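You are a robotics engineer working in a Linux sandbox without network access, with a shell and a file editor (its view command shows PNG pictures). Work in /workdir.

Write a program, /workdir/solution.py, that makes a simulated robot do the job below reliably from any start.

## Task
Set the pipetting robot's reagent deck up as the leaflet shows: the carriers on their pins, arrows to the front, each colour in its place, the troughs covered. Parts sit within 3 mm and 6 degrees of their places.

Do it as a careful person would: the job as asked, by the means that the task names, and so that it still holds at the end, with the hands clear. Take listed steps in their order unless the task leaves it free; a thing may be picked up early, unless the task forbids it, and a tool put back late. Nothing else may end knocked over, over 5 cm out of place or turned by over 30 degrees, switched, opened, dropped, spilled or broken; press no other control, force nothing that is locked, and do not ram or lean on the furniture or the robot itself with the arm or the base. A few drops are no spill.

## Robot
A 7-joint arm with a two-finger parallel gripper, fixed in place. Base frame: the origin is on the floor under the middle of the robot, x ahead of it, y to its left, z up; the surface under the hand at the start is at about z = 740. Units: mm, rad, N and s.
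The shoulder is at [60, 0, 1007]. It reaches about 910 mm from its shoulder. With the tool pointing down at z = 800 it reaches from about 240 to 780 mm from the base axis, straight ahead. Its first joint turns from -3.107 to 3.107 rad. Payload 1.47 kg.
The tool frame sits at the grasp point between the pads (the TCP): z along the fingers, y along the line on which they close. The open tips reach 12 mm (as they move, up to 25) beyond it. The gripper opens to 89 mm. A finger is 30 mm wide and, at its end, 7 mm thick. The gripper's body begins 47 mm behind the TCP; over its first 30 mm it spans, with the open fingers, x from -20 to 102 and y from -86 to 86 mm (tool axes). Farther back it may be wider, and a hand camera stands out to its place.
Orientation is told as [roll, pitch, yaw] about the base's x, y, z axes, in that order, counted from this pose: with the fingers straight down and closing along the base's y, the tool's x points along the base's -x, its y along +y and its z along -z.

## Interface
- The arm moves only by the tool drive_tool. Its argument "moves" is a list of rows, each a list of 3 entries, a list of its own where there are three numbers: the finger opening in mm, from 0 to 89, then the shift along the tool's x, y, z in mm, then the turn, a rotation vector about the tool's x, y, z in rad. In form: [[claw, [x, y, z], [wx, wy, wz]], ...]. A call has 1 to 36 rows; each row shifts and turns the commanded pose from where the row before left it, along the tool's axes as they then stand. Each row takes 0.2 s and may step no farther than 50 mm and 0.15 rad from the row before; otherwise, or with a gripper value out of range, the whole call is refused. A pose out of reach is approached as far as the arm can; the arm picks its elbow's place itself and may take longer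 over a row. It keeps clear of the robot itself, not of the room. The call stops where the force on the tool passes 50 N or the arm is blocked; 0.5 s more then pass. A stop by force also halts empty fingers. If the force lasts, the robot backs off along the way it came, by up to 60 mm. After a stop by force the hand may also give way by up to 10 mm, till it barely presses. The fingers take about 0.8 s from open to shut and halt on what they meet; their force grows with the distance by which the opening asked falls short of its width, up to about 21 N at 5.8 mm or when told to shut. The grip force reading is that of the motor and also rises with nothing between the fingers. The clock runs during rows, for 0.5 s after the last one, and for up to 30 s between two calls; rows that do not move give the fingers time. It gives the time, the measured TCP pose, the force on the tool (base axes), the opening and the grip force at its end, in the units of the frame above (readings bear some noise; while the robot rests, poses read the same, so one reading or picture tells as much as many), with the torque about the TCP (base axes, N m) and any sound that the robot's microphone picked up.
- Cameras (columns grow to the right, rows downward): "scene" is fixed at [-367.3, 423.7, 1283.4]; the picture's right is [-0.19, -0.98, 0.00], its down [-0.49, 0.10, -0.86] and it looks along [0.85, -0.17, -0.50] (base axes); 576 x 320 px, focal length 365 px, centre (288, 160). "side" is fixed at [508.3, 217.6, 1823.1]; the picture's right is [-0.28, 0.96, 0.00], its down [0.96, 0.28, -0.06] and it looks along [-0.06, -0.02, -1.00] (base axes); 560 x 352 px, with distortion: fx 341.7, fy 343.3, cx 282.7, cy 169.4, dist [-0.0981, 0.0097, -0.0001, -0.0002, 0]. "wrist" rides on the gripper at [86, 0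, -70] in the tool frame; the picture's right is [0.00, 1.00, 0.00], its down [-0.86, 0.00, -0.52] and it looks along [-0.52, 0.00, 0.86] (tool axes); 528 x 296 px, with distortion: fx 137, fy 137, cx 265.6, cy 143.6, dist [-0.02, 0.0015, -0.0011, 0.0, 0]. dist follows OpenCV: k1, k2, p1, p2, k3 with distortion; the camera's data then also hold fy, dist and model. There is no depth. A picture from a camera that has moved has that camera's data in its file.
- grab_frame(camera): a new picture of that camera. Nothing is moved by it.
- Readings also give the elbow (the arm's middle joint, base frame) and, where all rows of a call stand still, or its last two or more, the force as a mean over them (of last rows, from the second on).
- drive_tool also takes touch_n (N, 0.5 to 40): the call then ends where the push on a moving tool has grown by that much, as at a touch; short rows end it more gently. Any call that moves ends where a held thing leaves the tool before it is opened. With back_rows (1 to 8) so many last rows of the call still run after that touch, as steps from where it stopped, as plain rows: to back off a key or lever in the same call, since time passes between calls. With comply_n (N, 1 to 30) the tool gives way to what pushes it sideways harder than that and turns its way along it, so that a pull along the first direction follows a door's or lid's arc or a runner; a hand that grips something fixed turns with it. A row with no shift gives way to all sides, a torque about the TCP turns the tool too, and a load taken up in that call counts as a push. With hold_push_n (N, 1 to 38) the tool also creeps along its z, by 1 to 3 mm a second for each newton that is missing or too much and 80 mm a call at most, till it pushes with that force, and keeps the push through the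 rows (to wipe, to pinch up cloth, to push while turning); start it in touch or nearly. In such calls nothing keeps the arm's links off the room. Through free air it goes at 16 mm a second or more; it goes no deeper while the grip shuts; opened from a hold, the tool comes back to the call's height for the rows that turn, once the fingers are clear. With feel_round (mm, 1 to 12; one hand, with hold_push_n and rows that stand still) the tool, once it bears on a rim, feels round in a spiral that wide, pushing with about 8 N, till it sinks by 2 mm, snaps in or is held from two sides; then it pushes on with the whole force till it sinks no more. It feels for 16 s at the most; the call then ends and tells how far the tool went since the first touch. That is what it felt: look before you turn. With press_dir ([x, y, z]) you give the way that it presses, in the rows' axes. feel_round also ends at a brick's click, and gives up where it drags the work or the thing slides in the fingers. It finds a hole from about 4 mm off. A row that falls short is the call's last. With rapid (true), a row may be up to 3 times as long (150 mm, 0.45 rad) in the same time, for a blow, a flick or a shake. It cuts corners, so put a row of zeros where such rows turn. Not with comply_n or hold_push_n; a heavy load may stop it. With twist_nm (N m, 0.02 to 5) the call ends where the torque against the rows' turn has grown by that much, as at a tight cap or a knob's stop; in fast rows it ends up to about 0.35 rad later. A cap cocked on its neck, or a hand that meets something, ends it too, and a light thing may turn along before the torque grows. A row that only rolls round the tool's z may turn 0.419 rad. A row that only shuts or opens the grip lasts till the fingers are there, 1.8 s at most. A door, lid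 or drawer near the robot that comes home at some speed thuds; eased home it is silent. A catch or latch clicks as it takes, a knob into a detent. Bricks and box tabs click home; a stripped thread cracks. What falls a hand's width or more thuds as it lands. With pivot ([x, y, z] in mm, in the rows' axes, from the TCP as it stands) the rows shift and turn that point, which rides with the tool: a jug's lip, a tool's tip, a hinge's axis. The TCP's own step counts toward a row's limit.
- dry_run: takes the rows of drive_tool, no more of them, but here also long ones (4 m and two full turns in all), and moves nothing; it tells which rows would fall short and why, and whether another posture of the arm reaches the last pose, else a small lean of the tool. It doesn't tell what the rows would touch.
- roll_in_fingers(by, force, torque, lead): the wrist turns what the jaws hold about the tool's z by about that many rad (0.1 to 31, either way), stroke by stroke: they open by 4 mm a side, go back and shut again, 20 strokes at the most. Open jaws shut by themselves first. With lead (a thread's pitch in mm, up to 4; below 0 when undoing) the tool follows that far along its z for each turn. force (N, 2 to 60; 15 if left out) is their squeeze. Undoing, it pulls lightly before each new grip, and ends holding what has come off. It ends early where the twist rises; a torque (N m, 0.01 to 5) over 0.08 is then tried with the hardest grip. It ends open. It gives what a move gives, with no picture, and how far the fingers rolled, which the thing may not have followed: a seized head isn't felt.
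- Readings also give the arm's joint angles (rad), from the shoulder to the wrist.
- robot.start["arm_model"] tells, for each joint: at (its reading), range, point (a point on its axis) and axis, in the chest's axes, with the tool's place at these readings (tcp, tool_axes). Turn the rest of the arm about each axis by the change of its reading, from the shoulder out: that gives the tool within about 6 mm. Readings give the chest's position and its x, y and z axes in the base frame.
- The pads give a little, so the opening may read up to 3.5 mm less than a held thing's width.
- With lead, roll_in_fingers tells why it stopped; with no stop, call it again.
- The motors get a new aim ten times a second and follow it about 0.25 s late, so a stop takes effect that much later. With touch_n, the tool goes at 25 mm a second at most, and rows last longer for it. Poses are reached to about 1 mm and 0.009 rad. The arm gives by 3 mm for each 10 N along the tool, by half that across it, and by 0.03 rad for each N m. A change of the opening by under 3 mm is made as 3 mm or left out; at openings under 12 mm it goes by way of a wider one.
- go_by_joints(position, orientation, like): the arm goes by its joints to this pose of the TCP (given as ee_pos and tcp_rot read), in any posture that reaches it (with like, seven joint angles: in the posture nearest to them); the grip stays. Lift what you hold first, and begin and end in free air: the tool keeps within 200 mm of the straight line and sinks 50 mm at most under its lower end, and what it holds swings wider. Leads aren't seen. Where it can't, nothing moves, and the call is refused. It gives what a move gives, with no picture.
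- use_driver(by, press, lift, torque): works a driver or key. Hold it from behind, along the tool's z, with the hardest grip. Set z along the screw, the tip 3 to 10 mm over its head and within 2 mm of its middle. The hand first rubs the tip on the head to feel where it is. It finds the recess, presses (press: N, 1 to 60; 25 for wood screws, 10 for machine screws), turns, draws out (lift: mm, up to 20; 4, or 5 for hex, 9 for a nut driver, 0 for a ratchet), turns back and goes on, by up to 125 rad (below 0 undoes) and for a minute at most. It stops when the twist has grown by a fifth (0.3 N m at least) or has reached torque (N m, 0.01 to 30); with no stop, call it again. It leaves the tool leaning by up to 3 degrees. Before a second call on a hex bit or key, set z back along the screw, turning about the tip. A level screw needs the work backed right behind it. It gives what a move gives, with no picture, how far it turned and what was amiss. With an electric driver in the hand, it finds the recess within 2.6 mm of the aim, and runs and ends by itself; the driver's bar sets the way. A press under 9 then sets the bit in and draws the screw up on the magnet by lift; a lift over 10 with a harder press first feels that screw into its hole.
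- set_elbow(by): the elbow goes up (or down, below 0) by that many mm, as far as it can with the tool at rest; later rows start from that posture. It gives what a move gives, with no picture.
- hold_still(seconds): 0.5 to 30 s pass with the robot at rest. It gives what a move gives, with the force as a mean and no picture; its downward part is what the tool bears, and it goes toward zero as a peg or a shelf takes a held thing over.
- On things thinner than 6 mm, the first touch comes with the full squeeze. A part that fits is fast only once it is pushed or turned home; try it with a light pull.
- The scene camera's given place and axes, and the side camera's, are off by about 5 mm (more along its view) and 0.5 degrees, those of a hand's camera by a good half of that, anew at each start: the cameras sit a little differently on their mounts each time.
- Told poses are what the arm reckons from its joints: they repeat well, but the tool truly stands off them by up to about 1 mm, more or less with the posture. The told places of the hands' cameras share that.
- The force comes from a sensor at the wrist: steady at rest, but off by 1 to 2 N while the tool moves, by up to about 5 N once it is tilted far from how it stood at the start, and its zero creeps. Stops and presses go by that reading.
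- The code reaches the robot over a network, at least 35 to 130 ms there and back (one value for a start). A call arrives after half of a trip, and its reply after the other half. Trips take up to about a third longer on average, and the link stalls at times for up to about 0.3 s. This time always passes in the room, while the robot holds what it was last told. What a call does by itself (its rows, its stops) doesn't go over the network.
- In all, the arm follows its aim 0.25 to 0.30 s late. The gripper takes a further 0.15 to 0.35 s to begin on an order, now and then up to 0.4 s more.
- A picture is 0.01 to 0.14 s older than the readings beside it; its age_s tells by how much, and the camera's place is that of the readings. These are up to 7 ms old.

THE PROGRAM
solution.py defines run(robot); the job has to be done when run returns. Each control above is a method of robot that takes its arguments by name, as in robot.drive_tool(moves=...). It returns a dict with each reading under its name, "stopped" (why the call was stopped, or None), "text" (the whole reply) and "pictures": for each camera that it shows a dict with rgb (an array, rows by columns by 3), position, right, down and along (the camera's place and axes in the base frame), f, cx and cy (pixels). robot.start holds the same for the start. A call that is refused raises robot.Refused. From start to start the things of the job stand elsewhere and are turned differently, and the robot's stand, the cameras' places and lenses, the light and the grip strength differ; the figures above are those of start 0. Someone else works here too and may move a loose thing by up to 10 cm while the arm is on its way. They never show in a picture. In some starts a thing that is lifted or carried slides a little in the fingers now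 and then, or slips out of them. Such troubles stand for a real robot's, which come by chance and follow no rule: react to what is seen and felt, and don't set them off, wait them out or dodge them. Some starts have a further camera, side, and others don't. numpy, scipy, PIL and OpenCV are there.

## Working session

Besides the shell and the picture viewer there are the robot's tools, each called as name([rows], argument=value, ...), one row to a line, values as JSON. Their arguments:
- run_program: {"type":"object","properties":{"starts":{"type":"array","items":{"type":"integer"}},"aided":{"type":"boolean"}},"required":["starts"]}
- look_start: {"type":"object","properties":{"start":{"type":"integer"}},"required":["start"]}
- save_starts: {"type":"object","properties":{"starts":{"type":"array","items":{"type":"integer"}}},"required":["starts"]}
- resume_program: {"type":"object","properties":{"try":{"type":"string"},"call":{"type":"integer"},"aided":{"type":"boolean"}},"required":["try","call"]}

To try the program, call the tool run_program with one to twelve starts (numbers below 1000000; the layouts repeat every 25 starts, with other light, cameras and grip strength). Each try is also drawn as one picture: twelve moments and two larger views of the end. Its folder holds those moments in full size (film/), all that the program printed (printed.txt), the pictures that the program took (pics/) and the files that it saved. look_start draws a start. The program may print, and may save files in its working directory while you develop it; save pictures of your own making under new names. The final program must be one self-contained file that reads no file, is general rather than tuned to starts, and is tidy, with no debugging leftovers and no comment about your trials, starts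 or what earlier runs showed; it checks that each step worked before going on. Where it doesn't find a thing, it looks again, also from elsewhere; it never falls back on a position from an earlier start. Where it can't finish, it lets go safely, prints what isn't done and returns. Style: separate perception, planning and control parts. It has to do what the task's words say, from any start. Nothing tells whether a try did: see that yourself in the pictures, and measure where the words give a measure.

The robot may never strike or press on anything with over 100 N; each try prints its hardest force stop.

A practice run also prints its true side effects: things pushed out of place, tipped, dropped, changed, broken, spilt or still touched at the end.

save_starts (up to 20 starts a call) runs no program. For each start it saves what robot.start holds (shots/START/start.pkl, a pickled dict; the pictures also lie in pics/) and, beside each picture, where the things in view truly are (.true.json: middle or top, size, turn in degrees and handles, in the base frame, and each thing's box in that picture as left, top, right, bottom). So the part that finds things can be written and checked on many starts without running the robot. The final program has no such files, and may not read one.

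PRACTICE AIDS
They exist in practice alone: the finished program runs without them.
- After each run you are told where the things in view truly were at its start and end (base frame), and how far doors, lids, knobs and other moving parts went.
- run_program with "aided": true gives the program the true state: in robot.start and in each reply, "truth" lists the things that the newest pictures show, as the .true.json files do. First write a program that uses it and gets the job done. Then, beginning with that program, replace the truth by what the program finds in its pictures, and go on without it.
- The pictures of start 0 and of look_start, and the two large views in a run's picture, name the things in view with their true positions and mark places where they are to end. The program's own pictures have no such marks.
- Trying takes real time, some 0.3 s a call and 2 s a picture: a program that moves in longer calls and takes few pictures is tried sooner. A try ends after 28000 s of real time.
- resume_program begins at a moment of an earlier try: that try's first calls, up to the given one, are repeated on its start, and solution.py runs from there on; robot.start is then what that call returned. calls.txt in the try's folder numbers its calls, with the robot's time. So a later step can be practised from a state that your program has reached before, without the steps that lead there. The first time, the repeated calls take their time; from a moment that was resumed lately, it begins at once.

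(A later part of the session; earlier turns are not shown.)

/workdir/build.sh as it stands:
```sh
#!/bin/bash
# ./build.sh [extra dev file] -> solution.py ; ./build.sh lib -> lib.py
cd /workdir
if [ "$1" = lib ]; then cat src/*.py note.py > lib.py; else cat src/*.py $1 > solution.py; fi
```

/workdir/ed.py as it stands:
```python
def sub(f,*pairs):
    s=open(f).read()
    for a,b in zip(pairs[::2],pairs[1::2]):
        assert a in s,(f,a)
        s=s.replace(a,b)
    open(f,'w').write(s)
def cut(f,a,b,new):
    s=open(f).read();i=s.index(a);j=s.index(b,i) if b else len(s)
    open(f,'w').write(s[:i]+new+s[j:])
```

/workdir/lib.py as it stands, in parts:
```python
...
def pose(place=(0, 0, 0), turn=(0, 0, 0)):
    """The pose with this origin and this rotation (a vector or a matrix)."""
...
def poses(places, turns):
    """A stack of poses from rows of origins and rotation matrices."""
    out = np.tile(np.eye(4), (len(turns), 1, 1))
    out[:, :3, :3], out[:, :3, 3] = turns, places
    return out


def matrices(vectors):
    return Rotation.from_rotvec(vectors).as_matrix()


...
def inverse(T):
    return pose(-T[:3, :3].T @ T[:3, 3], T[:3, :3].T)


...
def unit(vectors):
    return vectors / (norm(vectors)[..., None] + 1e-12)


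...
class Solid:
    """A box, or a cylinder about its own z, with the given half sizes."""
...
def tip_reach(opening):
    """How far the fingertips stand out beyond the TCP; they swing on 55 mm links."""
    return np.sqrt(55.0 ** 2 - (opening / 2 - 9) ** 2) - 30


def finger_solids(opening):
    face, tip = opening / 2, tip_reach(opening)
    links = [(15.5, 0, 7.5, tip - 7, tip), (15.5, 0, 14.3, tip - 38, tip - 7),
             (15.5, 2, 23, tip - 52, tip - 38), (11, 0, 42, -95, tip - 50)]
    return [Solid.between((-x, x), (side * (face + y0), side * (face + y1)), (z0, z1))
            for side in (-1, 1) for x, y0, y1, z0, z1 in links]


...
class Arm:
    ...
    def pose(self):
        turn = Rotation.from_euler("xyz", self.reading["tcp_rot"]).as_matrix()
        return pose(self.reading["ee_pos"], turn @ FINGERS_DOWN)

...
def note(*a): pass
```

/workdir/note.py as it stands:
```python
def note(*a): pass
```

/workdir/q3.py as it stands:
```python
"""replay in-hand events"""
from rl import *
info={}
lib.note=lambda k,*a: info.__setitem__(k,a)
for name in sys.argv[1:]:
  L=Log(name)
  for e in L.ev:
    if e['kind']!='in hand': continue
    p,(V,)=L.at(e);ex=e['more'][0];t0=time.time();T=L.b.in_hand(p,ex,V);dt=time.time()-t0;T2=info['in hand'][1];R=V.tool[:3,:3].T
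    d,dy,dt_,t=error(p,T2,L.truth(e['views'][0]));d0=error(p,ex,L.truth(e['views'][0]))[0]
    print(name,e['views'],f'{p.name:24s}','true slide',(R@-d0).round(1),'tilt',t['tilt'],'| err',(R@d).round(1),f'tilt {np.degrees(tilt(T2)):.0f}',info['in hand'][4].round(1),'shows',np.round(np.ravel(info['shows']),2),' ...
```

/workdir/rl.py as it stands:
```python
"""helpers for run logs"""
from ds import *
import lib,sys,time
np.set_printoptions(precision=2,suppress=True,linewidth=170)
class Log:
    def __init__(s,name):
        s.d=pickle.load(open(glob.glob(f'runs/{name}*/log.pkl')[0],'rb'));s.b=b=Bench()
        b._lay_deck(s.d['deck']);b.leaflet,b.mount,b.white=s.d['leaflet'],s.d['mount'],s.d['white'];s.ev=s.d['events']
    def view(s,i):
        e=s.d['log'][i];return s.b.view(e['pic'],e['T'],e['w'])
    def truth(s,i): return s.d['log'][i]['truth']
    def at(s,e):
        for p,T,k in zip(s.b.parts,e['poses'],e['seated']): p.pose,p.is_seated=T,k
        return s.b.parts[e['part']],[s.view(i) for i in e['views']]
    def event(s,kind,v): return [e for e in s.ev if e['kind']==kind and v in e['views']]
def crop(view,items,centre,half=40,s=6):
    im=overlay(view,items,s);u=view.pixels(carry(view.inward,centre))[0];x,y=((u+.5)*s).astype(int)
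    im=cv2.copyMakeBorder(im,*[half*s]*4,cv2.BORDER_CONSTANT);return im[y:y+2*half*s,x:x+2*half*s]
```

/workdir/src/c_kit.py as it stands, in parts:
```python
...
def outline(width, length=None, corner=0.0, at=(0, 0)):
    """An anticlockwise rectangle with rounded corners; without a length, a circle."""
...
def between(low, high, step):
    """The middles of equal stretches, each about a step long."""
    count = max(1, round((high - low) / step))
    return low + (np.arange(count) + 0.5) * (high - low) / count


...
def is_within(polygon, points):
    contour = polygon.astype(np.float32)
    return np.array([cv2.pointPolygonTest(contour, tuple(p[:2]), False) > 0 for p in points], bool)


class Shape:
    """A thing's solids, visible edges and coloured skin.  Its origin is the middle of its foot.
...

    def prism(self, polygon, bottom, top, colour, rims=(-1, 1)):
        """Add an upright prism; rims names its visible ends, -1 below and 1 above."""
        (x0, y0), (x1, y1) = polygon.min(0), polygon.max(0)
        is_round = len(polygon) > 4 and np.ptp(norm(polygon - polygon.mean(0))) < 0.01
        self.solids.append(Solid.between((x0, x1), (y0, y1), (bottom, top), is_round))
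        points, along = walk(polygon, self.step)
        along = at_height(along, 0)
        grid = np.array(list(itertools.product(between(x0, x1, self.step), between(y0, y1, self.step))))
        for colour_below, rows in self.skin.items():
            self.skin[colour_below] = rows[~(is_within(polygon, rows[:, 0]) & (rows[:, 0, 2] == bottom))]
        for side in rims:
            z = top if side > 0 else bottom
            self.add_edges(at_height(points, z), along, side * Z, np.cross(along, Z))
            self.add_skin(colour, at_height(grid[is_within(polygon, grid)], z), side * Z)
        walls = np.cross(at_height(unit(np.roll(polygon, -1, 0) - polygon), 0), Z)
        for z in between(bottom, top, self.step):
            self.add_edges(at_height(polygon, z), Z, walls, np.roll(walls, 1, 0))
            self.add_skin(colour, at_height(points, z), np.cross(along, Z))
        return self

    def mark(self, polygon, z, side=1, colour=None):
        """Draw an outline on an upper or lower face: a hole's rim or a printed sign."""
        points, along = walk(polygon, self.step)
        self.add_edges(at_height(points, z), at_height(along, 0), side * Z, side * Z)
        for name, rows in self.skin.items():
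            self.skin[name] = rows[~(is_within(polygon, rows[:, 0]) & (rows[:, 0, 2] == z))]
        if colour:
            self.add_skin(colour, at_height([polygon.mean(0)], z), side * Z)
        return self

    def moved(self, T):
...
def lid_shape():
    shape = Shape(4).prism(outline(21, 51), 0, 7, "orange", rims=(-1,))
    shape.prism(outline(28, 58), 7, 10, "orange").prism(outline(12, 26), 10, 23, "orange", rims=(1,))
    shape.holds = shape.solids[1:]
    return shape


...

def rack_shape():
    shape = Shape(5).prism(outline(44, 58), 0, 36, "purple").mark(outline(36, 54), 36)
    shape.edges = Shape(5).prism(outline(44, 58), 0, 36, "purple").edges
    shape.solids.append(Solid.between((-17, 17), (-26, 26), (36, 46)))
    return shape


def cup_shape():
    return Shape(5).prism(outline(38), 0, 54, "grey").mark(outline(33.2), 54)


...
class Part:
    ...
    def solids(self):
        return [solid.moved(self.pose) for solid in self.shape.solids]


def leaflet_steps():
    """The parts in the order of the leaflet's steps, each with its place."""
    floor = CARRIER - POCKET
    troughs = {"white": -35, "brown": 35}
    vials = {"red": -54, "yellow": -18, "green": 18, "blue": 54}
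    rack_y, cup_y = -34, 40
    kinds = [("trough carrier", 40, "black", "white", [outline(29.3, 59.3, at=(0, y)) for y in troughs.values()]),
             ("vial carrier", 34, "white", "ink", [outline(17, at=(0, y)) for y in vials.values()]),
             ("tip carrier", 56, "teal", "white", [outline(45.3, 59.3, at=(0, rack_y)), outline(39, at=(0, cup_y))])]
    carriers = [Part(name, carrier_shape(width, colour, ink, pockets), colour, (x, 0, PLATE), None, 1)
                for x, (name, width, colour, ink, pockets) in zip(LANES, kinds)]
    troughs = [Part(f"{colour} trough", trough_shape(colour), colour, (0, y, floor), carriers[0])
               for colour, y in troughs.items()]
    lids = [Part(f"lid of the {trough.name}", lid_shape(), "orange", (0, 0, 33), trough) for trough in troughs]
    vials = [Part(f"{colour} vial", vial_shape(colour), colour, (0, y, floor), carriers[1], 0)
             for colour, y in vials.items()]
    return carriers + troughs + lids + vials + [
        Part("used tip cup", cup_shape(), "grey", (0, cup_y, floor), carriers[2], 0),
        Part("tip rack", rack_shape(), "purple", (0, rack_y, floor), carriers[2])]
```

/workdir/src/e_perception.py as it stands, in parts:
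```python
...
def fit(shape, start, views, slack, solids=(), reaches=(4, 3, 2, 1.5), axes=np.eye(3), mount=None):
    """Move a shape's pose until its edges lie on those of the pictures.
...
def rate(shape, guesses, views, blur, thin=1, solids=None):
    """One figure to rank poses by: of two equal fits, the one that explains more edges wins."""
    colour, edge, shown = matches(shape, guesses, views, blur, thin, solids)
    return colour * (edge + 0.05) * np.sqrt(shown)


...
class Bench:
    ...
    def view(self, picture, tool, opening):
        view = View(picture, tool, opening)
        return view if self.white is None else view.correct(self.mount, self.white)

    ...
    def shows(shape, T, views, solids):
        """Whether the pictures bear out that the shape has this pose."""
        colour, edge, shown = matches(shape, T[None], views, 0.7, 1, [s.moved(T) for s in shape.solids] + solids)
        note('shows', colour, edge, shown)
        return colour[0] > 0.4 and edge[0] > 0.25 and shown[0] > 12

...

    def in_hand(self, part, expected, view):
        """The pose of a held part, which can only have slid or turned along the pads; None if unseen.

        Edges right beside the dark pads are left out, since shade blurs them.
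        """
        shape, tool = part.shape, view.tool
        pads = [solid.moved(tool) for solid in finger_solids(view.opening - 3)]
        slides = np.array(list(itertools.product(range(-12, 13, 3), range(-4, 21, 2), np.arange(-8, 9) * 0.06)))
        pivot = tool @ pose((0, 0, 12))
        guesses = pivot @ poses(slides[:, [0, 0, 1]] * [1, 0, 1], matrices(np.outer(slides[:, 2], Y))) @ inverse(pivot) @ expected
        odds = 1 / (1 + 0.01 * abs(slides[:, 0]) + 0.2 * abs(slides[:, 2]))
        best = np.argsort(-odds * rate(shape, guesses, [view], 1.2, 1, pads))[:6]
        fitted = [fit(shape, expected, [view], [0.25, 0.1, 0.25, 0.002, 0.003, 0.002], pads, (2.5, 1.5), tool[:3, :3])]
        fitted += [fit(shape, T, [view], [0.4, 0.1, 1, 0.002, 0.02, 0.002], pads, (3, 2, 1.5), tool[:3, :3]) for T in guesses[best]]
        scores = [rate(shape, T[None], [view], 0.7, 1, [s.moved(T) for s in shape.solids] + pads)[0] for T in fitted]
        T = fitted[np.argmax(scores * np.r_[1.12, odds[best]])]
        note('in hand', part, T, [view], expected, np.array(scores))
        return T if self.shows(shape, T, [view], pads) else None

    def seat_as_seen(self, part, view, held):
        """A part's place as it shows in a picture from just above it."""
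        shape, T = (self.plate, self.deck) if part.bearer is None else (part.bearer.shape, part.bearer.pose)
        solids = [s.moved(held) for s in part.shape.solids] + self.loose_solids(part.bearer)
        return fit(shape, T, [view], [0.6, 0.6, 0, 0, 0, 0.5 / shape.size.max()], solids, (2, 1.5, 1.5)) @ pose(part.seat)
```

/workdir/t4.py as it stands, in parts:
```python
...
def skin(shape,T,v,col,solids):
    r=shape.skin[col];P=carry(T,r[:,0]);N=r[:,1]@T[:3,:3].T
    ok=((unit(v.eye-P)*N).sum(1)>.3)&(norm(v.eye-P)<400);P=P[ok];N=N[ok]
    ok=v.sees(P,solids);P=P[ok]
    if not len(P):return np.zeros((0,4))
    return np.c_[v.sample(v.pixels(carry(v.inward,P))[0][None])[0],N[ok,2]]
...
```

```bash
cd /workdir && export OMP_NUM_THREADS=1 OPENBLAS_NUM_THREADS=1 && python - <<'E'
from ed import *
sub('src/c_kit.py','outline(21, 51), 0, 7,','outline(21, 51), 0, 7.5,','outline(28, 58), 7, 10,','outline(28, 58), 7.5, 10,','(0, 0, 33)','(0, 0, 32.5)')
cut('src/c_kit.py','def rack_shape','def cup_shape','''def rack_shape():
    """The tips stand in a field of their own, which has neither colour nor clear edges."""
    shape = Shape(5).prism(outline(44, 58), 0, 35, "purple").blank(outline(36, 54), 35)
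    shape.solids.append(Solid.between((-17, 17), (-26, 26), (35, 46)))
    return shape


''')
sub('src/c_kit.py','''        for colour_below, rows in self.skin.items():
            self.skin[colour_below] = rows[~(is_within(polygon, rows[:, 0]) & (rows[:, 0, 2] == bottom))]
''','''        self.blank(polygon, bottom)
''','''        for name, rows in self.skin.items():
            self.skin[name] = rows[~(is_within(polygon, rows[:, 0]) & (rows[:, 0, 2] == z))]
''','''        self.blank(polygon, z)
''','''    def prism(self,''','''    def blank(self, polygon, z):
        """Take the skin off a patch of a level face."""
        for colour, rows in self.skin.items():
            self.skin[colour] = rows[~(is_within(polygon, rows[:, 0]) & (rows[:, 0, 2] == z))]
        return self

    def prism(self,''')
cut('src/e_perception.py','    def in_hand','    def seat_as_seen','''    def in_hand(self, part, expected, view):
        """The pose of a held part, which can only have sunk or swung between the pads; None if unseen.

        Edges right beside the dark pads are left out, since shade blurs them.
        """
        shape, tool = part.shape, view.tool
        pads = [solid.moved(tool) for solid in finger_solids(view.opening - 3)]
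        drops, swings = np.array(list(itertools.product(np.arange(-6, 24, 1.5), np.arange(-12, 13) * 0.05))).T
        pivot, down = tool @ pose((0, 0, tip_reach(view.opening) - 10)), unit(-tool[2, :3] * [1, 0, 1])
        guesses = pivot @ poses(np.outer(drops, down), matrices(np.outer(swings, Y))) @ inverse(pivot) @ expected
        odds = np.where(swings == 0, 1, 0.85 - 0.2 * abs(swings))
        scores = odds * rate(shape, guesses, [view], 1.2, 1, pads)
        best = [np.argmax(scores * (swings == 0)), *np.argsort(-scores)[:5]]
        fitted = [fit(shape, guesses[i], [view], [0.25 + 2 * abs(swings[i]), 0.3, 1, 0.002, 0.003 + 0.015 * bool(swings[i]), 0.002],
                      pads, (2.5, 1.5, 1.5), tool[:3, :3]) for i in best]
        scores = [rate(shape, T[None], [view], 0.7, 1, [s.moved(T) for s in shape.solids] + pads)[0] for T in fitted]
        T = fitted[np.argmax(scores * odds[best])]
        note('in hand', part, T, [view], expected, np.array(scores))
        return T if self.shows(shape, T, [view], pads) else None

''')
E
./build.sh lib; python q3.py 009 | cut -c1-220
```

```text
009 [74] tip carrier              true slide [-0.3 -0.5 -1.2] tilt 0 | err [-0.1 -0.   0.7] tilt 0 [5.5 5.5 5.4 5.5 5.5 5. ] shows [  0.69   0.65 131.  ]  0.3s
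009 [85] used tip cup             true slide [ 0.8 -0.5  0.2] tilt 0 | err [-0.8  0.3  0.4] tilt 0 [2.5 2.6 2.9 2.5 2.6 2.5] shows [ 0.87  0.33 58.  ]  0.2s
009 [91] tip rack                 true slide [ 0.3 -0.3 -0.4] tilt 0 | err [-0.7  0.3 -1. ] tilt 0 [2.4 2.4 2.3 2.3 2.3 1.9] shows [ 0.85  0.47 29.  ]  0.2s
009 [106] trough carrier           true slide [ 0.9 -0.8  0.3] tilt 0 | err [-0.5  0.4 -0. ] tilt 0 [6.6 6.6 6.6 6.5 5.  6.6] shows [  0.87   0.59 142.  ]  0.3s
009 [117] vial carrier             true slide [ 0.6 -0.4 -0.5] tilt 0 | err [-0.3  0.2  0.7] tilt 0 [7.2 7.2 7.2 7.1 6.7 6.9] shows [  0.92   0.68 116.  ]  0.3s
009 [123] white trough             true slide [ 0.7 -0.4  0.2] tilt 0 | err [-0.6  0.3 -0.2] tilt 0 [3.8 3.8 3.9 3.9 3.7 3.9] shows [ 0.9   0.47 70.  ]  0.2s
009 [129] brown trough             true slide [ 0.1 -0.4  5.1] tilt 0 | err [-0.2  0.1  0. ] tilt 0 [2.5 2.5 2.3 2.4 2.3 2.3] shows [ 0.53  0.51 71.  ]  0.2s
009 [135] lid of the white trough  true slide [-0.7 -0.  -0.6] tilt 1 | err [ 0.7 -0.  -1.7] tilt 0 [1.4 1.4 1.5 1.4 1.2 1.4] shows [ 0.46  0.46 38.  ]  0.2s
009 [139] lid of the white trough  true slide [ 0.2  0.1 -1.1] tilt 0 | err [-0.2 -0.1 -1.2] tilt 0 [1.5 1.5 1.4 1.1 1.4 1.4] shows [ 0.47  0.48 38.  ]  0.2s
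009 [143] lid of the white trough  true slide [ 0.5 -0.8 -1.9] tilt 1 | err [-0.5  0.7 -0.6] tilt 0 [1.5 1.5 1.4 1.5 1.2 1.4] shows [ 0.47  0.48 38.  ]  0.1s
009 [147] lid of the white trough  true slide [ 0.5 -0.5 -1.5] tilt 0 | err [-0.6  0.3  1. ] tilt 0 [1.5 1.5 1.5 1.6 1.5 1.4] shows [ 0.48  0.48 38.  ]  0.1s
009 [151] lid of the white trough  true slide [ 0.6 -0.2 -1.5] tilt 1 | err [-0.5  0.1  0.7] tilt 0 [1.7 1.7 1.6 1.6 1.6 1.6] shows [ 0.51  0.49 38.  ]  0.2s
009 [155] lid of the white trough  true slide [ 0.4  0.2 -1.5] tilt 1 | err [-0.4 -0.4  1.3] tilt 0 [1.6 1.6 1.5 1.5 1.4 1.5] shows [ 0.48  0.5  38.  ]  0.2s
009 [156] lid of the white trough  true slide [ 0.8 -0.6 -1.7] tilt 0 | err [-0.8  0.4  1.2] tilt 0 [1.7 1.7 1.6 1.6 1.6 1.5] shows [ 0.52  0.49 38.  ]  0.2s
009 [160] lid of the white trough  true slide [-0.   0.1 -1.4] tilt 1 | err [ 0.  -0.2 -0.7] tilt 0 [1.6 1.6 1.6 1.5 1.4 1.3] shows [ 0.5   0.49 38.  ]  0.2s
009 [164] lid of the white trough  true slide [ 0.1 -0.1 -2.1] tilt 0 | err [-0.1 -0.1  0.7] tilt 0 [1.5 1.5 1.6 1.6 1.4 1.4] shows [ 0.48  0.48 38.  ]  0.2s
009 [168] lid of the white trough  true slide [ 0.7 -0.3 -1.7] tilt 1 | err [-0.7  0.2 -0.2] tilt 0 [1.5 1.5 1.6 1.6 1.5 1.4] shows [ 0.49  0.49 38.  ]  0.2s
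009 [172] lid of the brown trough  true slide [ 0.8 -0.9  1.1] tilt 0 | err [-0.7  0.7  0.1] tilt 0 [1.8 1.8 1.8 1.9 1.8 1.9] shows [ 0.55  0.49 42.  ]  0.2s
009 [178] red vial                 true slide [ 1.  -0.1 -1.1] tilt 1 | err [-1. -0.  0.] tilt 0 [0.9 0.9 0.7 0.9 0.9 0.8] shows [ 0.54  0.26 29.  ]  0.2s
009 [179] red vial                 true slide [ 4.7 -0.1 -3.1] tilt 1 | err [-4.7  0.1  5.6] tilt 0 [1.1 1.1 0.9 1.  1.1 1.1] shows [ 0.62  0.28 30.  ]  0.2s
009 [205] yellow vial              true slide [ 0.6  0.2 -0.4] tilt 0 | err [-0.6 -0.2  0.5] tilt 0 [1.4 1.4 0.8 1.3 1.4 0.7] shows [ 0.69  0.33 28.  ]  0.2s
009 [206] yellow vial              true slide [ 3.5 -0.8 -3.1] tilt 1 | err [-3.4  0.8  3.3] tilt 0 [1.3 1.3 1.3 0.9 0.8 1.4] shows [ 0.7   0.29 30.  ]  0.2s
009 [210] yellow vial              true slide [ 0.4 -1.2 11.2] tilt 2 | err [-0.3  1.1 -0.9] tilt 0 [1.4 1.4 1.5 1.5 1.4 1.4] shows [ 0.72  0.29 36.  ]  0.2s
009 [211] yellow vial              true slide [17.7 -0.8 -2.4] tilt 24 | err [-20.1   0.7   7.7] tilt 0 [0.8 0.8 0.6 0.7 0.5 0.8] shows [ 0.62  0.16 40.  ] NONE 0.2s
009 [218] yellow vial              true slide [ 0.1 -0.3 -1.6] tilt 94 | err [0.2 0.1 6. ] tilt 61 [1.5 2.2 2.1 1.9 1.8 2.2] shows [ 0.66  0.4  52.  ]  0.2s
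009 [219] yellow vial              true slide [ 3.   0.4 -4. ] tilt 94 | err [-2.4 -0.2  1.5] tilt 93 [2.2 2.2 2.1 2.2 2.1 2.2] shows [ 0.65  0.43 49.  ]  0.2s
009 [220] yellow vial              true slide [ 3.4 -0.4 -3.9] tilt 94 | err [-2.8  0.5  1.2] tilt 93 [2.  2.  1.9 2.2 2.1 2.1] shows [ 0.67  0.43 49.  ]  0.2s
009 [221] yellow vial              true slide [ 3.2 -0.3 -3.3] tilt 94 | err [-2.6  0.4  0.7] tilt 93 [2.  2.  2.1 2.  2.  2. ] shows [ 0.64  0.42 48.  ]  0.2s
009 [222] yellow vial              true slide [ 3.5  0.1 -3.4] tilt 94 | err [-3.2 -0.1  1.9] tilt 93 [2.1 2.1 1.9 2.  2.1 1.9] shows [ 0.63  0.43 49.  ]  0.2s
009 [223] yellow vial              true slide [ 2.3 -0.1 -3.5] tilt 94 | err [-2.   0.1  2.1] tilt 93 [2.  2.  2.  1.9 1.8 1.9] shows [ 0.62  0.45 43.  ]  0.2s
009 [224] yellow vial              true slide [ 2.4 -0.1 -3.2] tilt 95 | err [-2.1  0.1  1.7] tilt 92 [1.9 1.9 1.9 1.8 1.9 1.7] shows [ 0.58  0.42 49.  ]  0.2s
009 [247] blue vial                true slide [ 0.4 -0.  -1.3] tilt 0 | err [-0.3  0.   0.8] tilt 0 [1.  1.  1.  0.8 0.7 0.9] shows [ 0.57  0.26 33.  ]  0.2s
009 [269] red vial                 true slide [4.  0.3 4.4] tilt 8 | err [-1.9 -0.2  2.9] tilt 9 [1.3 1.3 1.3 1.5 1.4 1.6] shows [ 0.63  0.34 42.  ]  0.2s
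009 [270] red vial                 true slide [-0.5  0.1  3.9] tilt 6 | err [ 0.5  0.2 -1.4] tilt 0 [1.6 1.6 1.5 1.3 1.4 1.4] shows [ 0.62  0.37 37.  ]  0.2s
009 [273] red vial                 true slide [ 1.7 -0.5  9.9] tilt 12 | err [-0.2  0.3  0.6] tilt 12 [1.2 1.8 1.7 1.6 1.3 1.4] shows [ 0.63  0.4  39.  ]  0.2s
009 [274] red vial                 true slide [11.4 -0.7  9.5] tilt 33 | err [-17.    0.7  -5.8] tilt 34 [0.3 0.7 1.1 1.1 0.6 1.1] shows [ 0.61  0.27 33.  ]  0.2s
009 [278] red vial                 true slide [ 0.4  0.7 -0.1] tilt 88 | err [ 0.2 -0.5 -2. ] tilt 96 [1.8 2.3 2.2 1.9 2.2 2.3] shows [ 0.71  0.41 50.  ]  0.2s
009 [279] red vial                 true slide [-0.2  0.8 -1. ] tilt 88 | err [ 0.8 -0.7 -1.5] tilt 95 [1.8 2.4 2.3 2.2 2.3 1.8] shows [ 0.74  0.44 44.  ]  0.2s
009 [280] red vial                 true slide [ 1.6  0.4 -1.8] tilt 88 | err [-1.4 -0.3  0.1] tilt 97 [2.4 2.4 2.4 2.3 2.4 2.6] shows [ 0.72  0.43 49.  ]  0.2s
009 [281] red vial                 true slide [ 1.2  0.  -1.7] tilt 88 | err [-1.2  0.   0.9] tilt 97 [2.4 2.4 2.4 2.4 2.4 2.5] shows [ 0.71  0.43 49.  ]  0.2s
009 [282] red vial                 true slide [ 1.   0.7 -1.3] tilt 88 | err [-1.2 -0.7  1.7] tilt 97 [2.2 2.2 2.2 2.2 2.1 2.4] shows [ 0.69  0.42 45.  ]  0.2s
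009 [283] red vial                 true slide [ 0.7  0.6 -1.9] tilt 88 | err [-0.3 -0.6 -0.7] tilt 97 [2.2 2.2 2.1 2.2 2.2 1.9] shows [ 0.69  0.44 43.  ]  0.2s
009 [284] red vial                 true slide [ 1.1 -0.  -1.1] tilt 89 | err [-0.8  0.1 -0.4] tilt 96 [2.3 2.3 2.2 2.2 2.4 2.2] shows [ 0.69  0.43 48.  ]  0.2s
009 [332] green vial               true slide [-0.2 -0.3 -0.5] tilt 0 | err [ 0.3  0.3 -0.2] tilt 0 [1.3 1.3 1.3 1.2 0.7 0.7] shows [ 0.53  0.42 28.  ]  0.2s
009 [333] green vial               true slide [ 2.7 -0.1 -1.8] tilt 2 | err [-2.7 -0.   2.9] tilt 0 [1.1 0.9 1.1 1.  1.1 1.2] shows [ 0.59  0.3  30.  ]  0.2s
009 [340] green vial               true slide [ 0.3  0.  -1.6] tilt 0 | err [-0.3 -0.1  0.7] tilt 0 [1.3 1.3 1.3 1.2 0.7 0.7] shows [ 0.53  0.39 30.  ]  0.2s
```

```bash
cd /workdir && ./build.sh dev.py
```

```text
(no output)
```

run_program(starts=[200,203,221,205], aided=true)

```text
start 200: the program did not end by itself; ended at 129 s after 51 calls; force stops 0; side effects: none; picture: runs/011_start200/film.png
truly, at the start (base frame, mm): deck plate middle [421.0, 251.0, 761.0], turned -45.0 degrees; trough carrier middle [163.0, 509.0, 758.0], turned -45.0 degrees; vial carrier middle [236.0, 438.0, 758.0], turned -45.0 degrees; tip carrier middle [281.0, 391.0, 758.0], turned -45.0 degrees; reagent trough middle [583.0, 169.0, 768.0], turned -135.0 degrees; trough lid middle [643.0, -76.0, 759.0], turned 128.0 degrees; reagent trough middle [636.0, 134.0, 768.0], turned -45.0 degrees; trough lid middle [520.0, 95.0, 759.0], turned 40.0 degrees; dye vial middle [695.0, -22.0, 777.0], turned -32.0 degrees; dye vial middle [772.0, 217.0, 769.0], turned -48.0 degrees; dye vial middle [364.0, 110.0, 777.0], turned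 63.0 degrees; dye vial middle [774.0, 13.0, 769.0], turned 172.0 degrees; pipette tip rack middle [733.0, 57.0, 771.0], turned 120.0 degrees; used tip cup middle [780.0, 130.0, 767.0], turned -152.0 degrees
truly, at the end (base frame, mm): deck plate middle [421.0, 251.0, 761.0], turned -45.0 degrees; trough carrier middle [363.0, 309.0, 773.0], turned -45.0 degrees; vial carrier middle [236.0, 438.0, 758.0], turned -45.0 degrees; tip carrier middle [281.0, 391.0, 758.0], turned -45.0 degrees; reagent trough middle [583.0, 169.0, 768.0], turned -135.0 degrees; trough lid middle [643.0, -76.0, 759.0], turned 128.0 degrees; reagent trough middle [636.0, 134.0, 768.0], turned -45.0 degrees; trough lid middle [520.0, 95.0, 759.0], turned 40.0 degrees; dye vial middle [695.0, -22.0, 777.0], turned -32.0 degrees; dye vial middle [772.0, 217.0, 769.0], turned -48.0 degrees; dye vial middle [364.0, 110.0, 777.0], turned 63.0 degrees; dye vial middle [774.0, 13.0, 769.0], turned 172.0 degrees; pipette tip rack middle [733.0, 57.0, 771.0], turned 120.0 degrees; used tip cup middle [780.0, 130.0, 767.0], turned -152.0 degrees; deck kit board middle [410.0, 240.0, 752.0], turned -45.0 degrees; deck leaflet middle [638.0, 428.0, 873.0], turned -44.0 degrees
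  [33] find tip carrier v14 @[-198.   -0.   18.] ERR [-0.2 -0.5 -0.5] yaw -0 tilt 0/0 c0.83 e0.60 n158
  [33] find lid of the white trough v14 @[181. -40.  19.] ERR [ 0.4 -1.   0.1] yaw 0 tilt 0/0 c0.66 e0.51 n115
  [33] find lid of the brown trough v14 @[389. -74.  19.] ERR [ 0.5 -1.2  0.2] yaw -0 tilt 0/0 c0.62 e0.53 n109
  [33] find red vial v14 @[387.   1.  37.] ERR [ 0.1 -0.9  0.3] yaw 0 tilt 0/0 c0.40 e0.48 n57
  [33] find red vial v14 @[387.   1.  37.] ERR [ 0.1 -0.9  0.3] yaw 0 tilt 0/0 c0.41 e0.49 n57
  [33] find yellow vial v14 @[273. 225.  29.] ERR [ 0.6 -1.   0. ] yaw -0 tilt 0/0 c0.64 e0.56 n60
  [33] find green vial v14 @[  60. -140.   37.] ERR [ 0.2 -1.2 -0.1] yaw -0 tilt 0/0 c0.58 e0.46 n56
  [33] find blue vial v14 @[418.  82.  29.] ERR [ 0.3 -0.5 -0.3] yaw 0 tilt 0/0 c0.59 e0.40 n57
  [33] find tip rack v14 @[358.  85.  32.] ERR [ 0.7 -0.2  0.7] yaw -0 tilt 0/0 c0.77 e0.38 n78
  [33] find trough carrier v14 @[-364.   -0.   17.] ERR [ 0.3 -1.1 -0.8] yaw -0 tilt 5/0 c0.82 e0.46 n186
  [33] find vial carrier v14 @[-263.    2.   18.] ERR [ 0.3 -0.2 -0.3] yaw -0 tilt 0/0 c0.81 e0.61 n160
  [33] find white trough v14 @[173.  57.  28.] ERR [ 0.6 -0.7 -0.5] yaw -0 tilt 0/0 c0.78 e0.55 n88
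  [33] find brown trough v14 @[235.  70.  27.] ERR [ 0.6 -0.5 -0.7] yaw -0 tilt 0/0 c0.61 e0.53 n88
  [33] find used tip cup v14 @[340. 169.  27.] ERR [ 0.3 -1.1  0.1] yaw -0 tilt 0/0 c0.81 e0.55 n75
  [38] find trough carrier v[15, 16] @[-365.   -0.   17.] ERR [-0.2 -0.3 -0.9] yaw 0 tilt 0/0 c0.75 e0.57 n158
  [38] plan trough carrier seat w40 lean 0.00->0.00 tw 0 grip [ 0.  0. 29.] cost 0.33
  [48] in hand trough carrier v[19] @[-81.  -1.  79.] ERR [-0.2 -0.5 -0.5] yaw -0 tilt 0/0 slid [-0.2  0.4 -0.9] -0.000 [4.6 4.6 4.5 4.6 4.5 4. ] c0.61 e0.58 n141
  [49] lowered short -0.1 f [-0.9, -0.9, 6.0] None

start 203: the program ran to its end; ended at 792 s after 356 calls; force stops 0; side effects: none; picture: runs/011_start203/film.png
truly, at the start (base frame, mm): deck plate middle [409.0, 384.0, 761.0], turned -46.0 degrees; trough carrier middle [157.0, 647.0, 758.0], turned -46.0 degrees; vial carrier middle [211.0, 591.0, 758.0], turned -46.0 degrees; tip carrier middle [272.0, 527.0, 758.0], turned -46.0 degrees; reagent trough middle [581.0, 306.0, 768.0], turned -46.0 degrees; trough lid middle [709.0, 104.0, 759.0], turned -18.0 degrees; reagent trough middle [623.0, 263.0, 768.0], turned -46.0 degrees; trough lid middle [753.0, 168.0, 759.0], turned 29.0 degrees; dye vial middle [340.0, 254.0, 777.0], turned 88.0 degrees; dye vial middle [747.0, 298.0, 769.0], turned 143.0 degrees; dye vial middle [537.0, 202.0, 777.0], turned -72.0 degrees; dye vial middle [392.0, 220.0, 777.0], turned -88.0 degrees; pipette tip rack middle [643.0, 54.0, 771.0], turned 129.0 degrees; used tip cup middle [603.0, 187.0, 775.0], turned -40.0 degrees; deck kit board middle [399.0, 373.0, 752.0], turned -46.0 degrees; deck leaflet middle [593.0, 575.0, 873.0], turned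 -44.0 degrees
truly, at the end (base frame, mm): deck plate middle [409.0, 384.0, 761.0], turned -46.0 degrees; trough carrier middle [353.0, 443.0, 773.0], turned -46.0 degrees; vial carrier middle [410.0, 383.0, 773.0], turned -46.0 degrees; tip carrier middle [466.0, 324.0, 773.0], turned -46.0 degrees; reagent trough middle [329.0, 419.0, 788.0], turned -46.0 degrees; trough lid middle [329.0, 419.0, 812.0], turned -46.0 degrees; reagent trough middle [379.0, 467.0, 788.0], turned -46.0 degrees; trough lid middle [379.0, 467.0, 812.0], turned 134.0 degrees; dye vial middle [371.0, 346.0, 797.0], turned 128.0 degrees; dye vial middle [397.0, 371.0, 797.0], turned 162.0 degrees; dye vial middle [423.0, 396.0, 797.0], turned -32.0 degrees; dye vial middle [449.0, 421.0, 797.0], turned -73.0 degrees; pipette tip rack middle [442.0, 301.0, 791.0], turned 134.0 degrees; used tip cup middle [496.0, 352.0, 795.0], turned -12.0 degrees; deck kit board middle [399.0, 373.0, 752.0], turned -46.0 degrees; deck leaflet middle [593.0, 575.0, 873.0], turned -44.0 degrees
  [326] find used tip cup v[101, 102] @[82. 40. 55.] ERR [ 0.5  0.  -0.4] yaw -0 tilt 0/0 home 4.12 free 4.10 c0.78 e0.63 n61
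  [326] miss used tip cup [0.2 0.2 0. ] tilt 0.000 yaw -0.000
  [330] find tip rack v[103, 104] @[399. -60.  31.] ERR [ 0.1 -0.   0.4] yaw -0 tilt 0/0 c0.75 e0.47 n56
  [330] plan tip rack seat w44 lean 0.00->0.00 tw 0 grip [ 0.  0. 49.] cost 0.59
  [340] in hand tip rack v[107] @[ 82. -34.  97.] ERR [0.4 0.9 1.9] yaw -0 tilt 0/1 slid [-0.2  0.1 -1.9] -0.000 [1.9 1.9 1.7 1.9 2.  1.7] c0.69 e0.37 n41
  [341] lowered short 2.3 f [-1.2, -0.7, 4.4] None
  [349] find tip rack v[108, 109] @[ 82. -33.  51.] ERR [ 0.8  0.1 -0.4] yaw -0 tilt 0/0 home 2.17 free 2.06 c0.72 e0.43 n40
  [349] miss tip rack [0.4 0.9 0. ] tilt 0.000 yaw 0.000
  [355] find tip rack v[110, 111, 112] @[ 83. -34.  51.] ERR [ 0.8 -0.9 -0.4] yaw -0 tilt 0/0 home 1.90 free 1.97 c0.74 e0.36 n40
  [355] miss tip rack [1.1 0.2 0. ] tilt 0.000 yaw 0.001
  [355] find used tip cup v[110, 111, 112] @[83. 40. 55.] ERR [ 0.  -0.5 -0.4] yaw 0 tilt 0/0 home 2.96 free 3.01 c0.72 e0.48 n61
  [355] miss used tip cup [1.  0.1 0. ] tilt 0.000 yaw -0.000
  [355] find blue vial v[110, 111, 112] @[ 1. 54. 57.] ERR [ 0.  -0.6  0.1] yaw 0 tilt 0/0 home 1.84 free 1.89 c0.49 e0.49 n49
  [355] miss blue vial [ 0.6 -0.  -0. ] tilt 0.000 yaw -0.000
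  [355] find green vial v[110, 111, 112] @[ 1. 18. 57.] ERR [ 0.2 -0.7  0.1] yaw -0 tilt 0/0 home 1.87 free 1.86 c0.51 e0.49 n47
  [355] miss green vial [ 0.9 -0.1  0. ] tilt 0.000 yaw -0.000
  [355] find yellow vial v[110, 111, 112] @[  1. -18.  57.] ERR [ 0.4 -0.   0.1] yaw 0 tilt 0/0 home 2.31 free 2.30 c0.58 e0.52 n48
  [355] miss yellow vial [0.5 0.5 0. ] tilt 0.000 yaw 0.000
  [355] find red vial v[110, 111, 112] @[  1. -54.  57.] ERR [ 0.3 -0.5  0.1] yaw -0 tilt 0/0 home 1.67 free 1.68 c0.46 e0.47 n49
  [355] miss red vial [0.9 0.1 0. ] tilt 0.000 yaw 0.000
  [355] find lid of the brown trough v[110, 111, 112] @[-81.  36.  71.] ERR [ 0.1 -0.2 -0.4] yaw -0 tilt 0/0 home 2.91 free 2.92 c0.54 e0.54 n84
  [355] miss lid of the brown trough [ 0.8  0.6 -0. ] tilt 0.000 yaw 0.002
  [355] find lid of the white trough v[110, 111, 112] @[-82. -34.  72.] ERR [-0.3 -0.1 -0.4] yaw -0 tilt 0/0 home 3.00 free 3.06 c0.61 e0.49 n84
  [355] miss lid of the white trough [0.4 1.1 0. ] tilt 0.000 yaw -0.002
The deck is set up.
* [184] lid of the brown trough: it is not between the fingers
* [356] The deck is set up.
calls 356 pics 113 cpu 99 sim 792.4 j3 -0.54 0.71

start 221: the program ran to its end; ended at 975 s after 417 calls; force stops 0; side effects: none; picture: runs/011_start221/film.png
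truly, at the start (base frame, mm): deck plate middle [425.0, -120.0, 761.0], turned -90.0 degrees; trough carrier middle [463.0, 272.0, 758.0], turned 116.0 degrees; vial carrier middle [425.0, 167.0, 758.0], turned -90.0 degrees; tip carrier middle [425.0, 78.0, 758.0], turned -90.0 degrees; reagent trough middle [495.0, -295.0, 768.0], turned -90.0 degrees; trough lid middle [370.0, -385.0, 759.0], turned 75.0 degrees; reagent trough middle [495.0, -355.0, 768.0], turned -90.0 degrees; trough lid middle [563.0, -420.0, 755.0], turned 160.0 degrees; dye vial middle [409.0, -337.0, 777.0], turned -115.0 degrees; dye vial middle [266.0, -478.0, 769.0], turned 29.0 degrees; dye vial middle [404.0, -559.0, 749.0], turned 180.0 degrees; dye vial middle [252.0, -239.0, 769.0], turned -162.0 degrees; pipette tip rack middle [516.0, -503.0, 771.0], turned -84.0 degrees; used tip cup middle [398.0, -481.0, 775.0], turned -165.0 degrees; draining peg middle [311.0, -660.0, 793.0], turned -90.0 degrees; draining peg middle [359.0, -660.0, 793.0], turned -90.0 degrees
truly, at the end (base frame, mm): deck plate middle [425.0, -120.0, 761.0], turned -90.0 degrees; trough carrier middle [426.0, -38.0, 773.0], turned -90.0 degrees; vial carrier middle [426.0, -120.0, 773.0], turned -90.0 degrees; tip carrier middle [425.0, -202.0, 773.0], turned -90.0 degrees; reagent trough middle [391.0, -38.0, 788.0], turned -90.0 degrees; trough lid middle [462.0, -38.0, 812.0], turned 90.0 degrees; reagent trough middle [461.0, -38.0, 788.0], turned -90.0 degrees; trough lid middle [391.0, -38.0, 812.0], turned -90.0 degrees; dye vial middle [372.0, -120.0, 797.0], turned -79.0 degrees; dye vial middle [408.0, -120.0, 797.0], turned 77.0 degrees; dye vial middle [444.0, -119.0, 797.0], turned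 50.0 degrees; dye vial middle [480.0, -120.0, 797.0], turned -113.0 degrees; pipette tip rack middle [391.0, -202.0, 791.0], turned -90.0 degrees; used tip cup middle [465.0, -201.0, 795.0], turned -149.0 degrees; deck kit board middle [410.0, -120.0, 752.0], turned -90.0 degrees; deck leaflet middle [697.0, -129.0, 873.0], turned -93.0 degrees
390] find tip rack v[118, 119] @[227.   3.  30.] ERR [ 0.4  0.7 -0.6] yaw 0 tilt 0/0 c0.71 e0.42 n48
  [390] plan tip rack seat w44 lean 0.00->0.00 tw 0 grip [ 0.  0. 49.] cost 0.59
  [400] in hand tip rack v[122] @[ 81. -34.  93.] ERR [0.2 0.3 2. ] yaw -0 tilt 0/1 slid [-0.1 -0.3  2.5] 0.000 [1.3 1.3 1.4 1.1 1.1 1.2] c0.65 e0.28 n41
  [401] lowered short 2.6 f [-0.8, 0.4, 1.6] stopped in row 16: the force on the tool changed by as much 
  [409] find tip rack v[123, 124] @[ 82. -34.  51.] ERR [ 0.9  0.4 -0.5] yaw -0 tilt 0/0 home 1.79 free 1.85 c0.61 e0.37 n49
  [409] miss tip rack [0.3 0.5 0. ] tilt 0.000 yaw -0.000
  [416] find tip rack v[125, 126, 127] @[ 83. -34.  51.] ERR [ 0.8  0.2 -0.5] yaw -0 tilt 0/0 home 2.17 free 2.30 c0.72 e0.44 n38
  [416] miss tip rack [0.5 0.4 0. ] tilt 0.000 yaw -0.001
  [416] find used tip cup v[125, 126, 127] @[82. 40. 55.] ERR [ 0.9 -0.  -0.5] yaw 0 tilt 0/0 home 3.42 free 2.92 c0.78 e0.51 n61
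  [416] miss used tip cup [-0.3  0.4  0. ] tilt 0.000 yaw 0.000
  [416] find blue vial v[125, 126, 127] @[-0. 55. 57.] ERR [0.6 0.7 0. ] yaw -0 tilt 0/0 home 2.14 free 2.15 c0.59 e0.48 n48
  [416] miss blue vial [-0.   1.2 -0. ] tilt 0.000 yaw 0.000
  [416] find green vial v[125, 126, 127] @[-1. 19. 57.] ERR [ 0.3  0.4 -0. ] yaw 0 tilt 0/0 home 2.13 free 2.19 c0.56 e0.51 n47
  [416] miss green vial [-0.7  0.8 -0. ] tilt 0.000 yaw 0.000
  [416] find yellow vial v[125, 126, 127] @[ -0. -17.  57.] ERR [ 0.1  0.9 -0. ] yaw 0 tilt 0/0 home 2.29 free 2.32 c0.59 e0.51 n49
  [416] miss yellow vial [-0.2  0.6 -0. ] tilt 0.000 yaw 0.000
  [416] find red vial v[125, 126, 127] @[  0. -53.  57.] ERR [ 0.1  0.6 -0. ] yaw -0 tilt 0/0 home 1.75 free 1.74 c0.44 e0.53 n48
  [416] miss red vial [ 0.1  0.7 -0. ] tilt 0.000 yaw 0.000
  [416] find lid of the brown trough v[125, 126, 127] @[-82.  37.  72.] ERR [-0.   0.8 -0.5] yaw 0 tilt 0/0 home 4.30 free 4.30 c0.79 e0.54 n84
  [416] miss lid of the brown trough [-0.1  1.5  0. ] tilt 0.000 yaw 0.003
  [416] find lid of the white trough v[125, 126, 127] @[-82. -34.  72.] ERR [ 0.3  0.4 -0.5] yaw 0 tilt 0/0 home 4.03 free 4.05 c0.73 e0.55 n85
  [416] miss lid of the white trough [0.3 0.9 0. ] tilt 0.000 yaw 0.002
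The deck is set up.
* [38] trough carrier: the hand did not get there
* [42] trough carrier: the hand did not get there
* [46] trough carrier: the hand did not get there
* [384] tip rack: it slipped out of the fingers
* [417] The deck is set up.
calls 417 pics 128 cpu 123 sim 974.5 j3 -2.30 0.81

start 205: the program ran to its end; ended at 995 s after 429 calls; force stops 0; side effects: none; picture: runs/011_start205/film.png
truly, at the start (base frame, mm): deck plate middle [375.0, 380.0, 761.0], turned -90.0 degrees; trough carrier middle [375.0, 745.0, 758.0], turned -90.0 degrees; vial carrier middle [375.0, 667.0, 758.0], turned -90.0 degrees; tip carrier middle [375.0, 578.0, 758.0], turned -90.0 degrees; reagent trough middle [460.0, 203.0, 768.0], turned -84.0 degrees; trough lid middle [451.0, -26.0, 759.0], turned -104.0 degrees; reagent trough middle [445.0, 145.0, 768.0], turned -90.0 degrees; trough lid middle [315.0, 23.0, 759.0], turned 83.0 degrees; dye vial middle [358.0, 221.0, 777.0], turned 29.0 degrees; dye vial middle [212.0, 363.0, 769.0], turned 173.0 degrees; dye vial middle [389.0, 0.0, 777.0], turned 139.0 degrees; dye vial middle [195.0, 161.0, 769.0], turned 110.0 degrees; pipette tip rack middle [562.0, 93.0, 763.0], turned -139.0 degrees; used tip cup middle [340.0, 81.0, 775.0], turned -156.0 degrees; deck kit board middle [360.0, 380.0, 752.0], turned -90.0 degrees; deck leaflet middle [633.0, 376.0, 873.0], turned -87.0 degrees
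truly, at the end (base frame, mm): deck plate middle [375.0, 380.0, 761.0], turned -90.0 degrees; trough carrier middle [375.0, 462.0, 773.0], turned -90.0 degrees; vial carrier middle [375.0, 380.0, 773.0], turned -90.0 degrees; tip carrier middle [375.0, 298.0, 773.0], turned -90.0 degrees; reagent trough middle [339.0, 462.0, 788.0], turned -90.0 degrees; trough lid middle [339.0, 461.0, 812.0], turned -90.0 degrees; reagent trough middle [409.0, 462.0, 788.0], turned -90.0 degrees; trough lid middle [410.0, 463.0, 812.0], turned 90.0 degrees; dye vial middle [322.0, 379.0, 797.0], turned 162.0 degrees; dye vial middle [358.0, 380.0, 797.0], turned 108.0 degrees; dye vial middle [393.0, 380.0, 797.0], turned 132.0 degrees; dye vial middle [429.0, 379.0, 797.0], turned 174.0 degrees; pipette tip rack middle [341.0, 298.0, 791.0], turned 89.0 degrees; used tip cup middle [415.0, 299.0, 795.0], turned -142.0 degrees; deck kit board middle [360.0, 380.0, 752.0], turned -90.0 degrees; deck leaflet middle [633.0, 376.0, 873.0], turned -87.0 degrees
[-1.9, -0.1, 2.7] stopped in row 13: the force on the tool changed by as much 
  [413] STOPPED drive_tool: stopped in row 4: it sank and bears again, or is held from two sides;  | f [-0.1, 0.3, 1.7] w 43.9 j [1.087, 0.068, -0.269, 2.447, 0.023, 0.639, 0.812]
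  [413] felt short 1.9 f [-0.1, 0.3, 1.7] stopped in row 4: it sank and bears again, or is held from t
  [422] find tip rack v[129, 130] @[ 82. -34.  51.] ERR [ 0.4 -0.3 -0.7] yaw 1 tilt 0/0 home 1.85 free 1.84 c0.62 e0.41 n42
  [422] miss tip rack [0.1 0.2 0. ] tilt 0.000 yaw -0.002
  [428] find tip rack v[131, 132, 133] @[ 83. -34.  51.] ERR [ 0.5 -0.7 -0.7] yaw 1 tilt 0/0 home 1.76 free 1.78 c0.64 e0.37 n43
  [428] miss tip rack [0.6 0.3 0. ] tilt 0.000 yaw -0.003
  [428] find used tip cup v[131, 132, 133] @[82. 41. 55.] ERR [ 0.8 -1.2 -0.7] yaw -0 tilt 0/0 home 3.15 free 2.73 c0.74 e0.50 n61
  [428] miss used tip cup [-0.1  0.6  0. ] tilt 0.000 yaw -0.000
  [428] find blue vial v[131, 132, 133] @[ 1. 55. 57.] ERR [ 1.2 -0.1 -0.2] yaw 0 tilt 0/0 home 2.36 free 2.36 c0.61 e0.50 n50
  [428] miss blue vial [0.7 0.7 0. ] tilt 0.000 yaw 0.000
  [428] find green vial v[131, 132, 133] @[ 0. 18. 57.] ERR [ 0.6 -0.6 -0.2] yaw 0 tilt 0/0 home 2.05 free 2.07 c0.55 e0.49 n49
  [428] miss green vial [0.4 0.2 0. ] tilt 0.000 yaw -0.000
  [428] find yellow vial v[131, 132, 133] @[  0. -17.  57.] ERR [ 0.2 -0.4 -0.2] yaw 0 tilt 0/0 home 2.35 free 2.36 c0.59 e0.53 n48
  [428] miss yellow vial [0.2 0.8 0. ] tilt 0.000 yaw 0.000
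  [428] find red vial v[131, 132, 133] @[  1. -53.  57.] ERR [ 0.3  0.3 -0.2] yaw -0 tilt 0/0 home 1.63 free 1.65 c0.43 e0.50 n46
  [428] miss red vial [0.7 0.9 0. ] tilt 0.000 yaw 0.000
  [428] find lid of the brown trough v[131, 132, 133] @[-83.  35.  71.] ERR [ 0.8 -0.4 -0.7] yaw -0 tilt 0/0 home 4.37 free 4.35 c0.74 e0.56 n95
  [428] miss lid of the brown trough [-0.9  0.2 -0. ] tilt 0.000 yaw -0.002
  [428] find lid of the white trough v[131, 132, 133] @[-81. -36.  71.] ERR [ 1.   0.4 -0.7] yaw -0 tilt 0/0 home 3.37 free 3.36 c0.68 e0.47 n90
  [428] miss lid of the white trough [ 0.5 -0.7 -0. ] tilt 0.000 yaw -0.000
The deck is set up.
* [66] vial carrier: things have moved
* [225] red vial: it is not between the fingers
* [235] red vial: things have moved
* [245] red vial: things have moved
* [255] red vial: things have moved
* [265] red vial: things have moved
* [347] blue vial: it is not between the fingers
* [429] The deck is set up.
calls 429 pics 134 cpu 128 sim 994.7 j3 -1.27 0.87
```

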